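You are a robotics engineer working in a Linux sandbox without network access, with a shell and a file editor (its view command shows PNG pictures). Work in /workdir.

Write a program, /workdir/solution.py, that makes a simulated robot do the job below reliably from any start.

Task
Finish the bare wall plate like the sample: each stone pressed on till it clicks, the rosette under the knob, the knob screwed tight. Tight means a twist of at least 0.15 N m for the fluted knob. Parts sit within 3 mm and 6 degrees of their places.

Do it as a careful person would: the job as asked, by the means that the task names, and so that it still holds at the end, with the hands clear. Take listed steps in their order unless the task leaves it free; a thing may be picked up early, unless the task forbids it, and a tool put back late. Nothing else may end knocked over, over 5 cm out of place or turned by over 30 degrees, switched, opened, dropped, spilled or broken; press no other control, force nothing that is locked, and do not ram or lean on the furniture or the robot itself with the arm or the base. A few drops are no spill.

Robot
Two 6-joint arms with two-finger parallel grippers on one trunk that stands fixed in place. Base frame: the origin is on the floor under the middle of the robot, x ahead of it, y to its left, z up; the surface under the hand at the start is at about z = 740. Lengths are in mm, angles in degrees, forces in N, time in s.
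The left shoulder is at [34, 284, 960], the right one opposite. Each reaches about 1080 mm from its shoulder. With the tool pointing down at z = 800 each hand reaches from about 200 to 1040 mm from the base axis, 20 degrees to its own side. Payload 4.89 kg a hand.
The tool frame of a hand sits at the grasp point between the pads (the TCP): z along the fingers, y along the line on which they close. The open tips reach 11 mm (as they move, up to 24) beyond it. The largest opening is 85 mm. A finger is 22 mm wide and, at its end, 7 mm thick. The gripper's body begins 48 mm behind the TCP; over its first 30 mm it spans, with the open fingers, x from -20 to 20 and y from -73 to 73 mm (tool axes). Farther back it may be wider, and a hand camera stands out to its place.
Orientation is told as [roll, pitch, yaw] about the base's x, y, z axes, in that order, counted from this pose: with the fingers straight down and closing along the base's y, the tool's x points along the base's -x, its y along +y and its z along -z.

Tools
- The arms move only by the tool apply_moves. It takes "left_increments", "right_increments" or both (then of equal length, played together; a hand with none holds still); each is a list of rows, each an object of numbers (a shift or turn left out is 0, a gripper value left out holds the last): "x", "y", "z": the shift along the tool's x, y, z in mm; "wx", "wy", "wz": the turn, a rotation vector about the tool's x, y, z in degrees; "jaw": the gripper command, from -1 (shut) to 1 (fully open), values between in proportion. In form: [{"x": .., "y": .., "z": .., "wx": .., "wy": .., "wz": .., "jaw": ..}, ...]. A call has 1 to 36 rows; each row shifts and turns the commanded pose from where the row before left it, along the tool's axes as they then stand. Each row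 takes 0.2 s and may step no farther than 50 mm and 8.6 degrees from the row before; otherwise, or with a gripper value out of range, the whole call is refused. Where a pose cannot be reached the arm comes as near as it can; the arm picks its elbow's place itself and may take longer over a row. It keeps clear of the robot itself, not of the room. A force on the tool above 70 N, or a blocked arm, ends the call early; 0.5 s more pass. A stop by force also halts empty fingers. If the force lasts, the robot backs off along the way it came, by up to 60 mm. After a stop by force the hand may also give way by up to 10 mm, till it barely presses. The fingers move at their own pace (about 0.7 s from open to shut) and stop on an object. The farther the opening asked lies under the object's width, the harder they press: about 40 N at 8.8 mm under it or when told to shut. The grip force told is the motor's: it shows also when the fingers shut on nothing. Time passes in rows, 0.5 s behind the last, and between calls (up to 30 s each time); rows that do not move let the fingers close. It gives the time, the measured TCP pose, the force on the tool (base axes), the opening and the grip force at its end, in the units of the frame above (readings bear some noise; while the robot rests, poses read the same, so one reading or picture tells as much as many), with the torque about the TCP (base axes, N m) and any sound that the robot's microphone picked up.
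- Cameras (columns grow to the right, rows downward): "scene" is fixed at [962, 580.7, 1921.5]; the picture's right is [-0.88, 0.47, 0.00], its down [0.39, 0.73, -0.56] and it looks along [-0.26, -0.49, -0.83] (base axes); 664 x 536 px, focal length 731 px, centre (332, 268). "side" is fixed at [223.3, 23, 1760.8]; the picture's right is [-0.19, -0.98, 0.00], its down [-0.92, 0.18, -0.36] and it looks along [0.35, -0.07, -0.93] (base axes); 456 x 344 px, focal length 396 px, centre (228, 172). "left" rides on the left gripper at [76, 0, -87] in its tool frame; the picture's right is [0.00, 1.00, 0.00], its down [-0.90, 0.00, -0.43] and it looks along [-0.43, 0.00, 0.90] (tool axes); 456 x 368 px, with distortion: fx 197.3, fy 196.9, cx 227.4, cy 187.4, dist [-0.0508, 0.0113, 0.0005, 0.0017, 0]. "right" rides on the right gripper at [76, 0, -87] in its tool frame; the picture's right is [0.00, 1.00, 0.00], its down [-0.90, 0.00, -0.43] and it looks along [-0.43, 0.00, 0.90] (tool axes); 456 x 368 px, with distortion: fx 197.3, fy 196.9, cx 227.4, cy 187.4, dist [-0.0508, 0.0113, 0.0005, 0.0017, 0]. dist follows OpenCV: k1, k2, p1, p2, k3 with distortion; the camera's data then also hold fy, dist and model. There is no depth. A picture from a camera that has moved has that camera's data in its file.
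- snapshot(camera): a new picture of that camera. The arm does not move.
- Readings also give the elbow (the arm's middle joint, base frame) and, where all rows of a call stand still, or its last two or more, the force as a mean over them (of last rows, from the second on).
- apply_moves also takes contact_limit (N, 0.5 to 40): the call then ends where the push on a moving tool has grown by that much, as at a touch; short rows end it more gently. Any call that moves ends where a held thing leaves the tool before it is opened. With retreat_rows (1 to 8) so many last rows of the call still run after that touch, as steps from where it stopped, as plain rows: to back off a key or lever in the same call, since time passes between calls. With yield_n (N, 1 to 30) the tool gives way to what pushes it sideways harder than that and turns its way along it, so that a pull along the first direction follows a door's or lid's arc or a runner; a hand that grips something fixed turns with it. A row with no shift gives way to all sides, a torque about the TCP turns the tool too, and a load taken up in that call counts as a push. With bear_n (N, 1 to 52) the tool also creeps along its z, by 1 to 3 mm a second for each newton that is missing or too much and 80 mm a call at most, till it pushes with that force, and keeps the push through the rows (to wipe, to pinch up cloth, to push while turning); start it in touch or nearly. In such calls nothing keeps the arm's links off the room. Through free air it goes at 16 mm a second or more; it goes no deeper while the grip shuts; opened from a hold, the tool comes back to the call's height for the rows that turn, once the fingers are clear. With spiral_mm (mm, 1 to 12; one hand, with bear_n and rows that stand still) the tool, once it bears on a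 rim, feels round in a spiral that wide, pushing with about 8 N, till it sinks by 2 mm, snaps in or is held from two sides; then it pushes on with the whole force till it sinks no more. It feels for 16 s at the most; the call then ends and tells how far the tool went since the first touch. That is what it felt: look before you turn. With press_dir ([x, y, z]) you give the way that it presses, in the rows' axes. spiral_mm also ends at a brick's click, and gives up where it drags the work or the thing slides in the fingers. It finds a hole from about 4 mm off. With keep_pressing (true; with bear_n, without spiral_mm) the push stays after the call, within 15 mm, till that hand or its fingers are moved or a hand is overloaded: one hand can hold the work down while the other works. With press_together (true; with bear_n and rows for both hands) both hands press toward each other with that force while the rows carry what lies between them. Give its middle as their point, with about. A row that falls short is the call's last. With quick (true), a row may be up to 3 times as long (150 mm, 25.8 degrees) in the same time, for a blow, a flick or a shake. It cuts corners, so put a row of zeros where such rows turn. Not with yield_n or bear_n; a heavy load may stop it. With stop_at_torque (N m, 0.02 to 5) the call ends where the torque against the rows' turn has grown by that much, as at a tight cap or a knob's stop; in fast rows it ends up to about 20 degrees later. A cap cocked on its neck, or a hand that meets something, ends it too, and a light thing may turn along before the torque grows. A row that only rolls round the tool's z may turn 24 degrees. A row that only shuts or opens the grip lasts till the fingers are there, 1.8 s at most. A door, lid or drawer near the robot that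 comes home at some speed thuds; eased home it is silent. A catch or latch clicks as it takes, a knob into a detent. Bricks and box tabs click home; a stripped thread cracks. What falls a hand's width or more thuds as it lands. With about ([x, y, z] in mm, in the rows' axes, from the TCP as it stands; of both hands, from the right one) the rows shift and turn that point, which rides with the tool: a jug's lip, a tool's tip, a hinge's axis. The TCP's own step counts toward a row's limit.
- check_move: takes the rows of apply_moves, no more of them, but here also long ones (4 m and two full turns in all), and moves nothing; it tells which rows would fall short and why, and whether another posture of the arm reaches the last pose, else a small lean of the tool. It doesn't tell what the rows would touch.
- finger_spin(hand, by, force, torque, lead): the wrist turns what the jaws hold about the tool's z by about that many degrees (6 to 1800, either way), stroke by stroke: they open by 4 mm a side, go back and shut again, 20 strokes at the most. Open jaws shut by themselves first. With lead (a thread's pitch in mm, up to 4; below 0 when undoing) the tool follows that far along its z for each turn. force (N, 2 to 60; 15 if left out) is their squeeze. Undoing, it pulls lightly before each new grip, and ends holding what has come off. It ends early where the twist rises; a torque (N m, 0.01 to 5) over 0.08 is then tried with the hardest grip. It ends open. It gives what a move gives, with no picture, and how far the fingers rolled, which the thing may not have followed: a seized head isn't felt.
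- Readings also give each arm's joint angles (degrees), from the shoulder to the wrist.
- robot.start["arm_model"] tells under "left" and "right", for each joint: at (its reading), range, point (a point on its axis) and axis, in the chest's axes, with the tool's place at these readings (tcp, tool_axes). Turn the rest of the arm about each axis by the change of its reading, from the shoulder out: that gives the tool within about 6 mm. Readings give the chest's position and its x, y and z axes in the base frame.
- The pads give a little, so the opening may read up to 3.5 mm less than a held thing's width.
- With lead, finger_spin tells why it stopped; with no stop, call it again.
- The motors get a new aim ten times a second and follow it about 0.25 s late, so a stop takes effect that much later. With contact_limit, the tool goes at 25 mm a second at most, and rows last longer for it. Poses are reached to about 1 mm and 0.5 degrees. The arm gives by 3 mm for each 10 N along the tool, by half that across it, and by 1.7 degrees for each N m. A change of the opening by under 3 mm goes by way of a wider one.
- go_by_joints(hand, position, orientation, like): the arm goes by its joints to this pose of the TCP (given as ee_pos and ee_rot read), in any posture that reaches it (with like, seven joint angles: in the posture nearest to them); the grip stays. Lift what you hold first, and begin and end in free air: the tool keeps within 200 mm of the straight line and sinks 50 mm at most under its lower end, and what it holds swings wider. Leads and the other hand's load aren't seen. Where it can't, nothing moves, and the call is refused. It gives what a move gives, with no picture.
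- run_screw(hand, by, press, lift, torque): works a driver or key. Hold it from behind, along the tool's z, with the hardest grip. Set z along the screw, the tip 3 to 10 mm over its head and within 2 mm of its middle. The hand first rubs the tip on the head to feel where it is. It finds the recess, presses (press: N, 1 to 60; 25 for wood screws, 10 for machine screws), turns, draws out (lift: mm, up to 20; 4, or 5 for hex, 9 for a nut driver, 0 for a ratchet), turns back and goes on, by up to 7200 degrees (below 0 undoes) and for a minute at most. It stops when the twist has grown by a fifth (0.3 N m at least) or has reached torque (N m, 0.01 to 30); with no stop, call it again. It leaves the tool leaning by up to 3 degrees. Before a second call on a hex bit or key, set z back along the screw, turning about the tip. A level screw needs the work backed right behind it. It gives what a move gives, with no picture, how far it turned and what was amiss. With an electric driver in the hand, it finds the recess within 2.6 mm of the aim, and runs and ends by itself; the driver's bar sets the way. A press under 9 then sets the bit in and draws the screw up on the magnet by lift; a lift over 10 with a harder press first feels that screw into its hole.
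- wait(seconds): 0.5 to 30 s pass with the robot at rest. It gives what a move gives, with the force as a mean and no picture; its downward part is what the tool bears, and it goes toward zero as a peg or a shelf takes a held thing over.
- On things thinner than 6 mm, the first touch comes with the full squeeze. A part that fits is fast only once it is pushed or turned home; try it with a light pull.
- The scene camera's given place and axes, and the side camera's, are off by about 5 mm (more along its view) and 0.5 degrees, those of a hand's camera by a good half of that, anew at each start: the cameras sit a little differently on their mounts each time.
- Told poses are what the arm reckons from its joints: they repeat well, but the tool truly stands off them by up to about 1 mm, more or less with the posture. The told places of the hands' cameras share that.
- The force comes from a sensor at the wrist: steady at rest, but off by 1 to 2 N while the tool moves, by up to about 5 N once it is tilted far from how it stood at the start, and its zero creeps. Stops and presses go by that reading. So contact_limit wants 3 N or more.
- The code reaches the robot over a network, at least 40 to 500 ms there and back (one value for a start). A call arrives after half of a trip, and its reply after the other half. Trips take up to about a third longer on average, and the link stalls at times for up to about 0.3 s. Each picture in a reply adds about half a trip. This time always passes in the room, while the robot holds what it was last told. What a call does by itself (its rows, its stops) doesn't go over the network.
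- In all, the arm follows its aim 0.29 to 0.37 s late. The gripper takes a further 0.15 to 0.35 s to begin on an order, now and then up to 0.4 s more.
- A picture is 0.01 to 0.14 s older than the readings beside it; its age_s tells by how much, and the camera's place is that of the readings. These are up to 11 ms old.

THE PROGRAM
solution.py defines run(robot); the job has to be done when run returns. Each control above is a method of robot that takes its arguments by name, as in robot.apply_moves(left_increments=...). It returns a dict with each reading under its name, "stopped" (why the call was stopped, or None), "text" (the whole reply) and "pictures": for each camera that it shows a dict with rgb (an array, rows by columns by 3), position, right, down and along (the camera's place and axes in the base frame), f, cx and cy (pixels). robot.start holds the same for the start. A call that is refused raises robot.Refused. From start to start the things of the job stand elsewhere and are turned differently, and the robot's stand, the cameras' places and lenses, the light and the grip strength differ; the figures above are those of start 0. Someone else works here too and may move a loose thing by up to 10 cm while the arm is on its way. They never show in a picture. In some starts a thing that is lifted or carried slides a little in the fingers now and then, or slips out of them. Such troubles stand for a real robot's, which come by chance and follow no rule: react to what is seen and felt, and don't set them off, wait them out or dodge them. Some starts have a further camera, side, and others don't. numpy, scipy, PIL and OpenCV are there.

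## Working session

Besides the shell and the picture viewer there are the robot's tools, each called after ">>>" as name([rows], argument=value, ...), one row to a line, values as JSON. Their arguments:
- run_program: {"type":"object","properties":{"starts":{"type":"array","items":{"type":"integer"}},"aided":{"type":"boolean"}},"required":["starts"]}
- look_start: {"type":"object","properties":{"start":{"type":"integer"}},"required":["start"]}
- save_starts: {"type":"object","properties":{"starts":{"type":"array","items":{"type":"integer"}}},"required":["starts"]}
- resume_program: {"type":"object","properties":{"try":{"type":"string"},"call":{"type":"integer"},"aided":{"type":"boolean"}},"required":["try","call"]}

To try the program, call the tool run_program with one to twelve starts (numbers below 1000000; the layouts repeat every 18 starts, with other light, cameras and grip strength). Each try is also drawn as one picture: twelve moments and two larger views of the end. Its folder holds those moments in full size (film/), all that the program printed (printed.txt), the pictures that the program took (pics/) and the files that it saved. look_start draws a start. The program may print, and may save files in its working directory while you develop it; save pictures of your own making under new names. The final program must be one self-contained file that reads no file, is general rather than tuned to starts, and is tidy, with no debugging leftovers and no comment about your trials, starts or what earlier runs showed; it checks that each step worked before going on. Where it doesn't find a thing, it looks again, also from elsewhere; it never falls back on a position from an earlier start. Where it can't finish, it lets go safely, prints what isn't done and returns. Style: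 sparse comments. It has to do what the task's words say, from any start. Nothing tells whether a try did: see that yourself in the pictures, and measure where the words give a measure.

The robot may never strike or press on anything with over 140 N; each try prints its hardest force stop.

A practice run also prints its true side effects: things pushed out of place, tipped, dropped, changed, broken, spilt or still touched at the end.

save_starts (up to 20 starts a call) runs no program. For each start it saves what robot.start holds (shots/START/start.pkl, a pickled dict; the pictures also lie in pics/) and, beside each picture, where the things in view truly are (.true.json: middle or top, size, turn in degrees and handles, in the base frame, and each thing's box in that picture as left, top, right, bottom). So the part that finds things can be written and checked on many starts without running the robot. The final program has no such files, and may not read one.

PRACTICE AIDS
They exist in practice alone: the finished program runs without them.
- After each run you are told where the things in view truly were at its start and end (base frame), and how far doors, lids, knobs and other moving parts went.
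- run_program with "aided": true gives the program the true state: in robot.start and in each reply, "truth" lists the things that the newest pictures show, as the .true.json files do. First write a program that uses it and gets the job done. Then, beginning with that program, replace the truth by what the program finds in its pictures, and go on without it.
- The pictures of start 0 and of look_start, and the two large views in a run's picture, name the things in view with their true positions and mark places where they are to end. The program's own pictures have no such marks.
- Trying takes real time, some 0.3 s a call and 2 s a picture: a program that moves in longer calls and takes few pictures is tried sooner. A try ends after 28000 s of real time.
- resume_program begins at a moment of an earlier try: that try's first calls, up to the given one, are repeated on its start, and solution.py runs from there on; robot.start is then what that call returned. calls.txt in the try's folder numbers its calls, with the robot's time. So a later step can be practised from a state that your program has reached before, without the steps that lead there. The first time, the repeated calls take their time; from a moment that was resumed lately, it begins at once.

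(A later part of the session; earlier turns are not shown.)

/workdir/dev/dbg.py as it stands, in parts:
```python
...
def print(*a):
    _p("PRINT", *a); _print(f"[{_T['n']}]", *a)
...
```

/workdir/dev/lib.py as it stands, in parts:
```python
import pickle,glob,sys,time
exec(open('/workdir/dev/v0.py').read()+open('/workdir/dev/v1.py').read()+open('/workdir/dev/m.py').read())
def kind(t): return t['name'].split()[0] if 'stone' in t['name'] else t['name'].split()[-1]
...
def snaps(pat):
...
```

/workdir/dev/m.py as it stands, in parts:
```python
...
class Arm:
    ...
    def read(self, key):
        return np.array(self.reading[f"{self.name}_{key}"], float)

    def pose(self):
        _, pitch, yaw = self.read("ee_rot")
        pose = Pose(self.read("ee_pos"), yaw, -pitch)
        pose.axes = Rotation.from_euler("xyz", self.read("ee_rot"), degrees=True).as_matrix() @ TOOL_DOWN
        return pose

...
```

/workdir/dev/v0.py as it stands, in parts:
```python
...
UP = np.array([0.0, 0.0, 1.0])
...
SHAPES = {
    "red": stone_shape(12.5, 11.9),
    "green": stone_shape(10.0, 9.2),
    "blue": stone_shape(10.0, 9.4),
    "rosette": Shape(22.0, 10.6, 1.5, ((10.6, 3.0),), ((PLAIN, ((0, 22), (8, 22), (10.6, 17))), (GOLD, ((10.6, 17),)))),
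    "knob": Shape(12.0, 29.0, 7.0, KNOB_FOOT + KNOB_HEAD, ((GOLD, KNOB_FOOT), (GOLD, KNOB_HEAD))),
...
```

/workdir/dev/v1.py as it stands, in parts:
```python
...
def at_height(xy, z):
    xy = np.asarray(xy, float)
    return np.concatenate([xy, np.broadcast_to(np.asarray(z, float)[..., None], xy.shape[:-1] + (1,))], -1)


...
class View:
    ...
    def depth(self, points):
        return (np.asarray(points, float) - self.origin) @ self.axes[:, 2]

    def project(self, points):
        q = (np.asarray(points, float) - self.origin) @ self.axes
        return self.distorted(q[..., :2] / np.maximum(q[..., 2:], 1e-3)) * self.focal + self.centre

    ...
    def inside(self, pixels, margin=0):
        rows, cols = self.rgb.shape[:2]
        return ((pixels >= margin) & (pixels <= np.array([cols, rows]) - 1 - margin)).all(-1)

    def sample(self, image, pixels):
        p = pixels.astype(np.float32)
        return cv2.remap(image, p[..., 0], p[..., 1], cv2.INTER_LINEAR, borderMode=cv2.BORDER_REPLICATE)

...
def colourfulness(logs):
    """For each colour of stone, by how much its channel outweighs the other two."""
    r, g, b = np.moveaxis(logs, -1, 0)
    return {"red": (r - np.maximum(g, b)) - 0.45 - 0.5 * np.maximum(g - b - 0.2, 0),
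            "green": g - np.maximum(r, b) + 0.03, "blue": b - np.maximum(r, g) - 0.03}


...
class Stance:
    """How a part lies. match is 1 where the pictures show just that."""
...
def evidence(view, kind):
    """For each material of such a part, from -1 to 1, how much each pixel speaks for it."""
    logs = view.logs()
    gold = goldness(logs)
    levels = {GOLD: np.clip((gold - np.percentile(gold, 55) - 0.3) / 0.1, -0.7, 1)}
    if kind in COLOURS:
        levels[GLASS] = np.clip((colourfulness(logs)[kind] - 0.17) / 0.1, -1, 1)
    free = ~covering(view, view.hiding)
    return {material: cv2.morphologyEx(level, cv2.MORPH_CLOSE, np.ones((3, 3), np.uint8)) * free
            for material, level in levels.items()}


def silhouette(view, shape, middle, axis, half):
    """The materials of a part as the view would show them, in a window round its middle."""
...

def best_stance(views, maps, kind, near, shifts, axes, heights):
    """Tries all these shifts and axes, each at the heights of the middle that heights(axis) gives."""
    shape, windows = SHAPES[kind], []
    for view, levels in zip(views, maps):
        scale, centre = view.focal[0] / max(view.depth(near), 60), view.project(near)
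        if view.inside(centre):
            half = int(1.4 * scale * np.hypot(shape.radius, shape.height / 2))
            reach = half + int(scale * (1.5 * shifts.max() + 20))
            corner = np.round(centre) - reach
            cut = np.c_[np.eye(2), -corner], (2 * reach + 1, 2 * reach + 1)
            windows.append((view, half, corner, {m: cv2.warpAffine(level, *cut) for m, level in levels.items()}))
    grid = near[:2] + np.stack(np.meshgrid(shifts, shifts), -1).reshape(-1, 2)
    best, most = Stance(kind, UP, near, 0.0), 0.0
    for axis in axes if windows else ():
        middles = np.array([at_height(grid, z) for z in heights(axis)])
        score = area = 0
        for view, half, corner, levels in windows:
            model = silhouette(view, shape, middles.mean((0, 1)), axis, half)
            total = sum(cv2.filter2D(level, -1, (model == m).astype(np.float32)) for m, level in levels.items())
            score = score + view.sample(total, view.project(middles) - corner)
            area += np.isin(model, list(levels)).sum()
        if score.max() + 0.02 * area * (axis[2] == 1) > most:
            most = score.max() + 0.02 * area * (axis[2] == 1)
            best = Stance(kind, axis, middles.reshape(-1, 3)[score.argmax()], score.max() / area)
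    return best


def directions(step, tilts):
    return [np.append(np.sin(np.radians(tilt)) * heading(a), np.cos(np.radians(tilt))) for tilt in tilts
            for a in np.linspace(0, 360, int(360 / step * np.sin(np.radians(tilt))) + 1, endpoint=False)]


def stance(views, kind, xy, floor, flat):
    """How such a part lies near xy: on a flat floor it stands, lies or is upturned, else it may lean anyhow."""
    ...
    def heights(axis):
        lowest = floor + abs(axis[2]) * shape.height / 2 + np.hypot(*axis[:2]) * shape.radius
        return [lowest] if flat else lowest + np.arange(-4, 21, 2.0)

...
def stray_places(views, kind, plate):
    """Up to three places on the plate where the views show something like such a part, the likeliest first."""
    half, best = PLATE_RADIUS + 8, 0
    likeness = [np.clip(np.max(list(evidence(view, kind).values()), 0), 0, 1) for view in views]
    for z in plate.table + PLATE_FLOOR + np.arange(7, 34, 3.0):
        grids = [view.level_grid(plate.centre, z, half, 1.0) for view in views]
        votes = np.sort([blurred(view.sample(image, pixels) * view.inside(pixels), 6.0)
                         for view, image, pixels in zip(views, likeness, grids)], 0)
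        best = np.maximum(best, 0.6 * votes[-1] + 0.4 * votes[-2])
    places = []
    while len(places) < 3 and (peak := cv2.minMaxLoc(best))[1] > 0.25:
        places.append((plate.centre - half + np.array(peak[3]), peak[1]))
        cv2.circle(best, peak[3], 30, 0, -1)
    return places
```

View /workdir/dev/a.png

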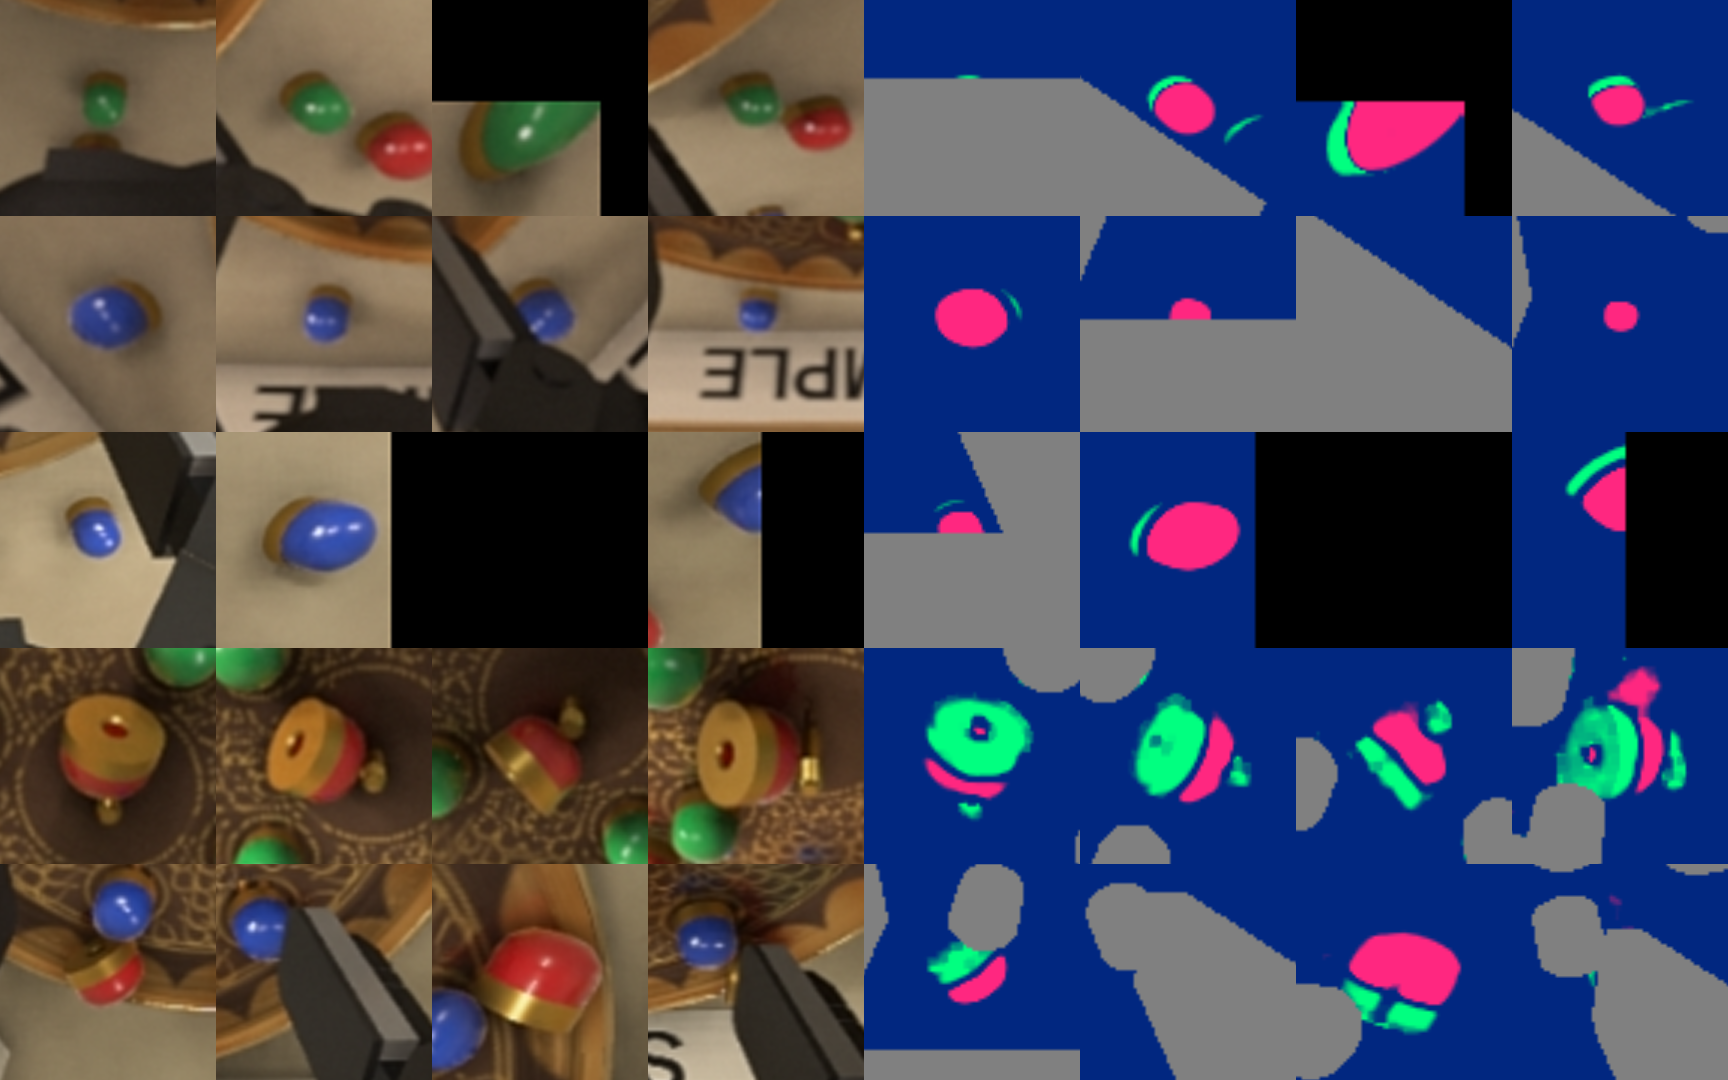

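```bash
cd /workdir; python3 - <<'E'
s=open('dev/v1.py').read()
s=s.replace('''np.percentile(gold, 55) - 0.3) / 0.1, -0.7, 1)}''','''np.percentile(gold, 55) - 0.26) / 0.12, -0.6, 1)}''')
s=s.replace('''(colourfulness(logs)[kind] - 0.17) / 0.1, -1, 1)''','''(colourfulness(logs)[kind] - 0.12) / 0.15, -1, 1)''')
i=s.index('def best_stance('); j=s.index('def directions(')
s=s[:i]+'''def best_stance(views, maps, kind, near, shifts, axes, heights):
    """Tries all these shifts and axes, each at the heights of the middle that heights(axis) gives."""
    shape, windows = SHAPES[kind], []
    for view, levels in zip(views, maps):
        scale, centre = view.focal[0] / max(view.depth(near), 60), view.project(near)
        if view.inside(centre, 5):
            half = int(1.4 * scale * np.hypot(shape.radius, shape.height / 2))
            reach = half + int(scale * (1.5 * shifts.max() + 20))
            corner = np.round(centre) - reach
            cut = np.c_[np.eye(2), -corner], (2 * reach + 1, 2 * reach + 1)
            windows.append((view, half, corner, {m: cv2.warpAffine(level, *cut) for m, level in levels.items()}))

    def fit(middles, axis, weigh):
        score = 0
        for view, half, corner, levels in windows:
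            model = silhouette(view, shape, middles.mean((0, 1)), axis, half)
            total = sum(cv2.filter2D(weigh(level), -1, (model == m).astype(np.float32)) for m, level in levels.items())
            score = score + view.sample(total, view.project(middles) - corner)
        return score.max(), middles.reshape(-1, 3)[score.argmax()], axis

    if not windows:
        return Stance(kind, UP, near, 0.0)
    grid = near[:2] + np.stack(np.meshgrid(shifts, shifts), -1).reshape(-1, 2)
    fits = [fit(np.array([at_height(grid, z) for z in heights(axis)]), axis, np.asarray) for axis in axes]
    score, middle, axis = max(fits, key=lambda f: f[0] * (1.05 if f[2][2] == 1 else 1))
    return Stance(kind, axis, middle, score / (fit(middle[None, None], axis, np.abs)[0] + 100))


'''+s[j:]
s=s.replace('''    places = []
    while len(places) < 3''','''    a = np.arange(-half, half + 0.5)
    best, places = best * (np.hypot(*np.meshgrid(a, a)) < half), []
    while len(places) < 3''')
open('dev/v1.py','w').write(s)
E
python3 dev/t23.py '012_start2' '012_start3' '012_start0'  '012_start7' '012_start9' | awk 'NR<200' | cut -c1-120
cat > dev/t25.py <<'E'
exec(open('/workdir/dev/lib.py').read())
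import collections
R=collections.defaultdict(list)
for run in sys.argv[1:]:
  for d in snaps(run):
    if d['who'][-1]!='sight': continue
    v=d['view']; P=d['arm'].pose().position
    T=[t for t in d['truth'] if kind(t) in SHAPES and t['centre'][2]<760 and np.linalg.norm(np.array(t['centre'][:2])-P[:2])<30]
    for t in T[:1]:
        k=kind(t); st=stance([v],k,np.array(t['centre'][:2])+[3,-2],d['plate']['table'],True)
        R[k].append((st.match,np.linalg.norm(st.middle[:2]-t['centre'][:2])))
        if st.axis[2]<1 or t['tilt']>3 or st.match<0.5: print(d['run'],d['i'],k,t['tilt'],st)
for k,r in R.items(): print(k,len(r),np.percentile(r,[0,10,50,100],axis=0).round(2).T.tolist())
E
python3 dev/t25.py '012_start*' '009_start*'
```

```text
012_start2 29 2 [('red', [649.0, -134.0, 759.0], 116)]
     red [ 651. -137.] 0.77 -> [ 649.7 -133.6  757.7] tilt 110 match 0.69 1.6
     red [ 621. -132.] 0.35 -> [ 642.7 -134.6  759.8] tilt 140 match 0.3 1.8
     green [ 650. -139.] 0.69 -> [ 648.2 -138.6  754.7] tilt 160 match 0.58 1.7
     green [ 620. -134.] 0.29 -> [ 641.7 -138.6  759.9] tilt 180 match 0.37 1.9
     blue [ 650. -139.] 0.69 -> [ 648.2 -138.6  754.7] tilt 160 match 0.57 1.5
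     blue [ 620. -134.] 0.29 -> [ 641.7 -138.6  759.9] tilt 180 match 0.35 1.8
012_start2 41 4 [('red', [649.0, -134.0, 759.0], 116)]
     red [ 651. -136.] 0.76 -> [ 650.1 -134.2  757.7] tilt 110 match 0.7 1.7
     red [ 621. -132.] 0.34 -> [ 642.6 -134.7  759.8] tilt 140 match 0.28 1.8
     green [ 650. -139.] 0.68 -> [ 648.1 -138.7  754.7] tilt 160 match 0.57 1.6
     green [ 621. -131.] 0.28 -> [ 642.6 -139.2  757.9] tilt 180 match 0.4 1.7
     blue [ 650. -139.] 0.68 -> [ 648.1 -138.7  754.7] tilt 160 match 0.56 1.5
     blue [ 621. -131.] 0.28 -> [ 642.6 -139.2  757.9] tilt 180 match 0.38 1.7
012_start2 51 5 [('green', [695.0, -61.0, 756.0], 0), ('red', [649.0, -134.0, 759.0], 116)]
     red [ 651. -137.] 0.78 -> [ 649.7 -134.5  757.7] tilt 110 match 0.71 1.6
     red [ 621. -132.] 0.35 -> [ 642.7 -133.   760.2] tilt 120 match 0.35 1.6
     red [682. -69.] 0.35 -> [685.7 -88.  755.4] tilt 90 match -0.66 1.5
     green [698. -61.] 0.85 -> [695.7 -62.  755.9] tilt 0 match 0.89 1.3
     green [ 649. -139.] 0.7 -> [ 648.2 -139.   754.7] tilt 160 match 0.58 1.2
     green [670. -72.] 0.56 -> [691.7 -64.  761.9] tilt 0 match 0.62 1.2
     blue [ 649. -139.] 0.7 -> [ 648.2 -139.   754.7] tilt 160 match 0.56 1.2
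     blue [682. -69.] 0.35 -> [684.7 -87.5 756.9] tilt 90 match -0.06 1.1
     blue [ 619. -134.] 0.27 -> [ 640.7 -139.   759.9] tilt 180 match 0.3 1.4
012_start2 72 8 [('red', [648.0, -133.0, 759.0], 116)]
     red [ 649. -135.] 0.78 -> [ 648.3 -133.3  757.7] tilt 110 match 0.72 1.4
     red [ 619. -131.] 0.35 -> [ 640.8 -134.3  759.8] tilt 140 match 0.36 1.5
     green [ 647. -137.] 0.69 -> [ 646.8 -138.3  754.7] tilt 160 match 0.6 1.3
     blue [ 647. -137.] 0.69 -> [ 646.8 -138.3  754.7] tilt 160 match 0.58 1.2
012_start2 81 9 [('red', [648.0, -133.0, 759.0], 116)]
     red [ 649. -136.] 0.78 -> [ 648.6 -133.6  757.7] tilt 110 match 0.74 1.5
     red [ 619. -131.] 0.35 -> [ 640.6 -134.1  759.8] tilt 140 match 0.35 1.6
     green [ 649. -139.] 0.7 -> [ 646.6 -138.1  754.7] tilt 160 match 0.59 1.5
     green [ 620. -131.] 0.29 -> [ 641.6 -139.6  757.5] tilt 170 match 0.45 1.7
     blue [ 649. -139.] 0.7 -> [ 646.6 -138.1  754.7] tilt 160 match 0.57 1.3
     blue [ 620. -131.] 0.29 -> [ 641.6 -138.1  757.9] tilt 180 match 0.43 1.4
012_start2 93 11 [('red', [648.0, -133.0, 759.0], 116)]
     red [ 648. -136.] 0.77 -> [ 648.4 -133.2  757.7] tilt 110 match 0.73 1.8
     red [ 619. -128.] 0.33 -> [ 641.4 -133.2  758.2] tilt 130 match 0.42 1.8
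     green [ 647. -138.] 0.7 -> [ 646.9 -138.2  754.7] tilt 160 match 0.58 1.4
     blue [ 647. -138.] 0.7 -> [ 646.9 -138.2  754.7] tilt 160 match 0.56 1.4
012_start3 34 3 []
     red [808. 246.] 0.43 -> [829.5 266.5 766.5] tilt 30 match 0.04 0.9
     green [686. 155.] 0.3 -> [663.5 177.  761.5] tilt 0 match 0.37 0.8
     blue [790. 245.] 0.26 -> [785.  265.5 771.9] tilt 50 match 0.38 0.9
012_start3 50 6 [('red', [880.0, 195.0, 761.0], 74)]
     red [884. 196.] 0.75 -> [879.7 194.8 760.3] tilt 80 match 0.61 1.2
     red [864. 173.] 0.33 -> [879.7 194.8 760.3] tilt 80 match 0.62 1.4
     green [879. 189.] 0.55 -> [880.7 191.8 757.8] tilt 140 match 0.07 1.1
     blue [879. 189.] 0.55 -> [880.7 191.8 757.8] tilt 140 match 0.05 1.3
     blue [789. 245.] 0.27 -> [784.7 266.3 771.8] tilt 40 match 0.37 1.1
012_start3 59 7 [('red', [879.0, 195.0, 761.0], 74)]
     red [884. 195.] 0.75 -> [879.9 195.4 761.3] tilt 70 match 0.63 1.7
     red [864. 172.] 0.34 -> [879.9 194.4 760.3] tilt 80 match 0.65 1.5
     green [880. 191.] 0.57 -> [881.4 191.9 755.8] tilt 140 match 0.12 1.4
     blue [880. 191.] 0.57 -> [880.4 190.9 757.8] tilt 140 match 0.09 1.5
     blue [789. 245.] 0.29 -> [784.9 265.9 771.8] tilt 40 match 0.36 1.0
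012_start3 68 8 [('red', [879.0, 195.0, 761.0], 74)]
     red [884. 196.] 0.75 -> [879.4 195.4 761.3] tilt 70 match 0.6 1.6
     red [864. 173.] 0.34 -> [878.4 193.4 762.3] tilt 80 match 0.6 1.6
     green [879. 189.] 0.56 -> [880.4 191.4 757.8] tilt 140 match 0.09 1.5
     blue [879. 189.] 0.56 -> [880.4 191.4 757.8] tilt 140 match 0.07 1.5
012_start3 79 9 [('red', [883.0, 193.0, 762.0], 75)]
     red [890. 196.] 0.72 -> [882.8 192.  760.3] tilt 80 match 0.71 1.6
     red [868. 175.] 0.3 -> [882.3 192.  760.3] tilt 80 match 0.71 1.6
     green [886. 186.] 0.41 -> [872.8 174.  757.9] tilt 100 match 0.34 1.6
     blue [886. 186.] 0.41 -> [872.3 174.  757.9] tilt 100 match 0.31 1.6
     blue [848. 243.] 0.27 -> [869.8 264.5 773.6] tilt 120 match -0.25 1.2
012_start3 104 11 [('red', [883.0, 193.0, 762.0], 74)]
     red [888. 195.] 0.72 -> [882.7 192.7 760.3] tilt 80 match 0.71 1.6
     green [886. 186.] 0.41 -> [872.7 174.2 757.9] tilt 100 match 0.33 1.6
     blue [886. 186.] 0.41 -> [872.2 174.2 757.9] tilt 100 match 0.32 1.6
012_start0 30 3 []
     green [693.  79.] 0.45 -> [715.3  96.5 764.9] tilt 110 match 0.01 1.1
     blue [773. -88.] 0.51 -> [795.3 -94.5 761.9] tilt 50 match 0.23 1.0
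     blue [743. -84.] 0.39 -> [765.3 -92.  778.9] tilt 70 match -0.46 1.1
012_start0 39 4 []
     green [694.  79.] 0.45 -> [716.   95.5 766.9] tilt 110 match -0.01 1.2
     blue [773. -88.] 0.5 -> [795.  -94.5 761.9] tilt 50 match 0.21 1.5
     blue [742. -84.] 0.39 -> [764.  -92.  778.9] tilt 70 match -0.49 1.6
012_start0 48 5 []
     green [694.  79.] 0.45 -> [716.   96.6 764.9] tilt 110 match -0.0 1.4
     blue [773. -88.] 0.5 -> [795.  -94.4 761.9] tilt 50 match 0.23 1.1
     blue [742. -84.] 0.39 -> [764.  -92.4 778.9] tilt 70 match -0.49 1.1
012_start0 57 6 []
     green [693.  79.] 0.45 -> [714.9  95.  766.9] tilt 110 match -0.01 1.1
     blue [773. -88.] 0.52 -> [794.9 -94.5 761.9] tilt 50 match 0.21 1.1
     blue [743. -84.] 0.39 -> [764.9 -92.  779.8] tilt 140 match -0.71 1.2
012_start0 85 9 []
012_start0 105 12 [('rosette', [644.0, -45.0, 752.0], 0), ('knob', [645.0, -45.0, 772.0], 0)]
     rosette [647. -44.] 0.95 -> [644.9 -44.3 753.7] tilt 0 match 0.8 1.2
     rosette [617. -45.] 0.55 -> [638.9 -44.3 759.7] tilt 0 match 0.64 1.3
     knob [647. -44.] 0.95 -> [640.9 -44.8 761. ] tilt 150 match 1.0 1.1
     knob [617. -45.] 0.55 -> [638.9 -44.3 762.7] tilt 70 match 0.94 1.0
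012_start7 33 4 []
     blue [721. 150.] 0.45 -> [742.9 170.4 774.1] tilt 120 match -0.28 1.1
012_start7 42 5 []
     blue [721. 150.] 0.45 -> [742.7 170.  774.1] tilt 120 match -0.29 1.1
012_start7 51 6 []
     blue [721. 150.] 0.44 -> [742.7 170.  774.1] tilt 120 match -0.3 1.1
012_start7 69 10 []
     blue [724. 149.] 0.37 -> [746.  169.  772.1] tilt 60 match -0.12 0.9
012_start7 81 12 []
012_start9 30 3 []
012_start9 39 4 []
012_start9 48 5 []
     red [705.   2.] 0.27 -> [726.9   4.3 768.7] tilt 180 match -0.88 1.8
     green [705.   2.] 0.27 -> [726.9   4.3 768.7] tilt 180 match -0.84 1.4
     blue [705.   2.] 0.27 -> [703.9   2.3 763.6] tilt 160 match -0.63 1.4
012_start9 66 9 []
012_start9 81 12 []
012_start2 42 blue 0 Stance(kind='blue', axis=array([0., 0., 1.]), middle=array([ 920.        , -304.        ,  748.86566665]), match=np.float32(0.4997056))
012_start2 82 blue 0 Stance(kind='blue', axis=array([0., 0., 1.]), middle=array([858.5       ,  85.5       , 748.86566665]), match=np.float32(0.4831251))
012_start3 83 blue 0 Stance(kind='blue', axis=array([0., 0., 1.]), middle=array([826.5       , -75.        , 748.47225825]), match=np.float32(0.49282062))
green 26 [[0.65, 0.67, 0.68, 0.71], [0.5, 0.5, 1.12, 2.06]]
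red 24 [[0.57, 0.58, 0.62, 0.65], [0.5, 0.5, 1.12, 2.06]]
blue 26 [[0.48, 0.5, 0.55, 0.6], [0.5, 0.5, 1.12, 3.04]]
rosette 3 [[0.73, 0.73, 0.76, 0.79], [0.5, 0.54, 0.71, 2.06]]
knob 3 [[0.61, 0.62, 0.65, 0.65], [0.5, 0.5, 0.5, 1.12]]
```

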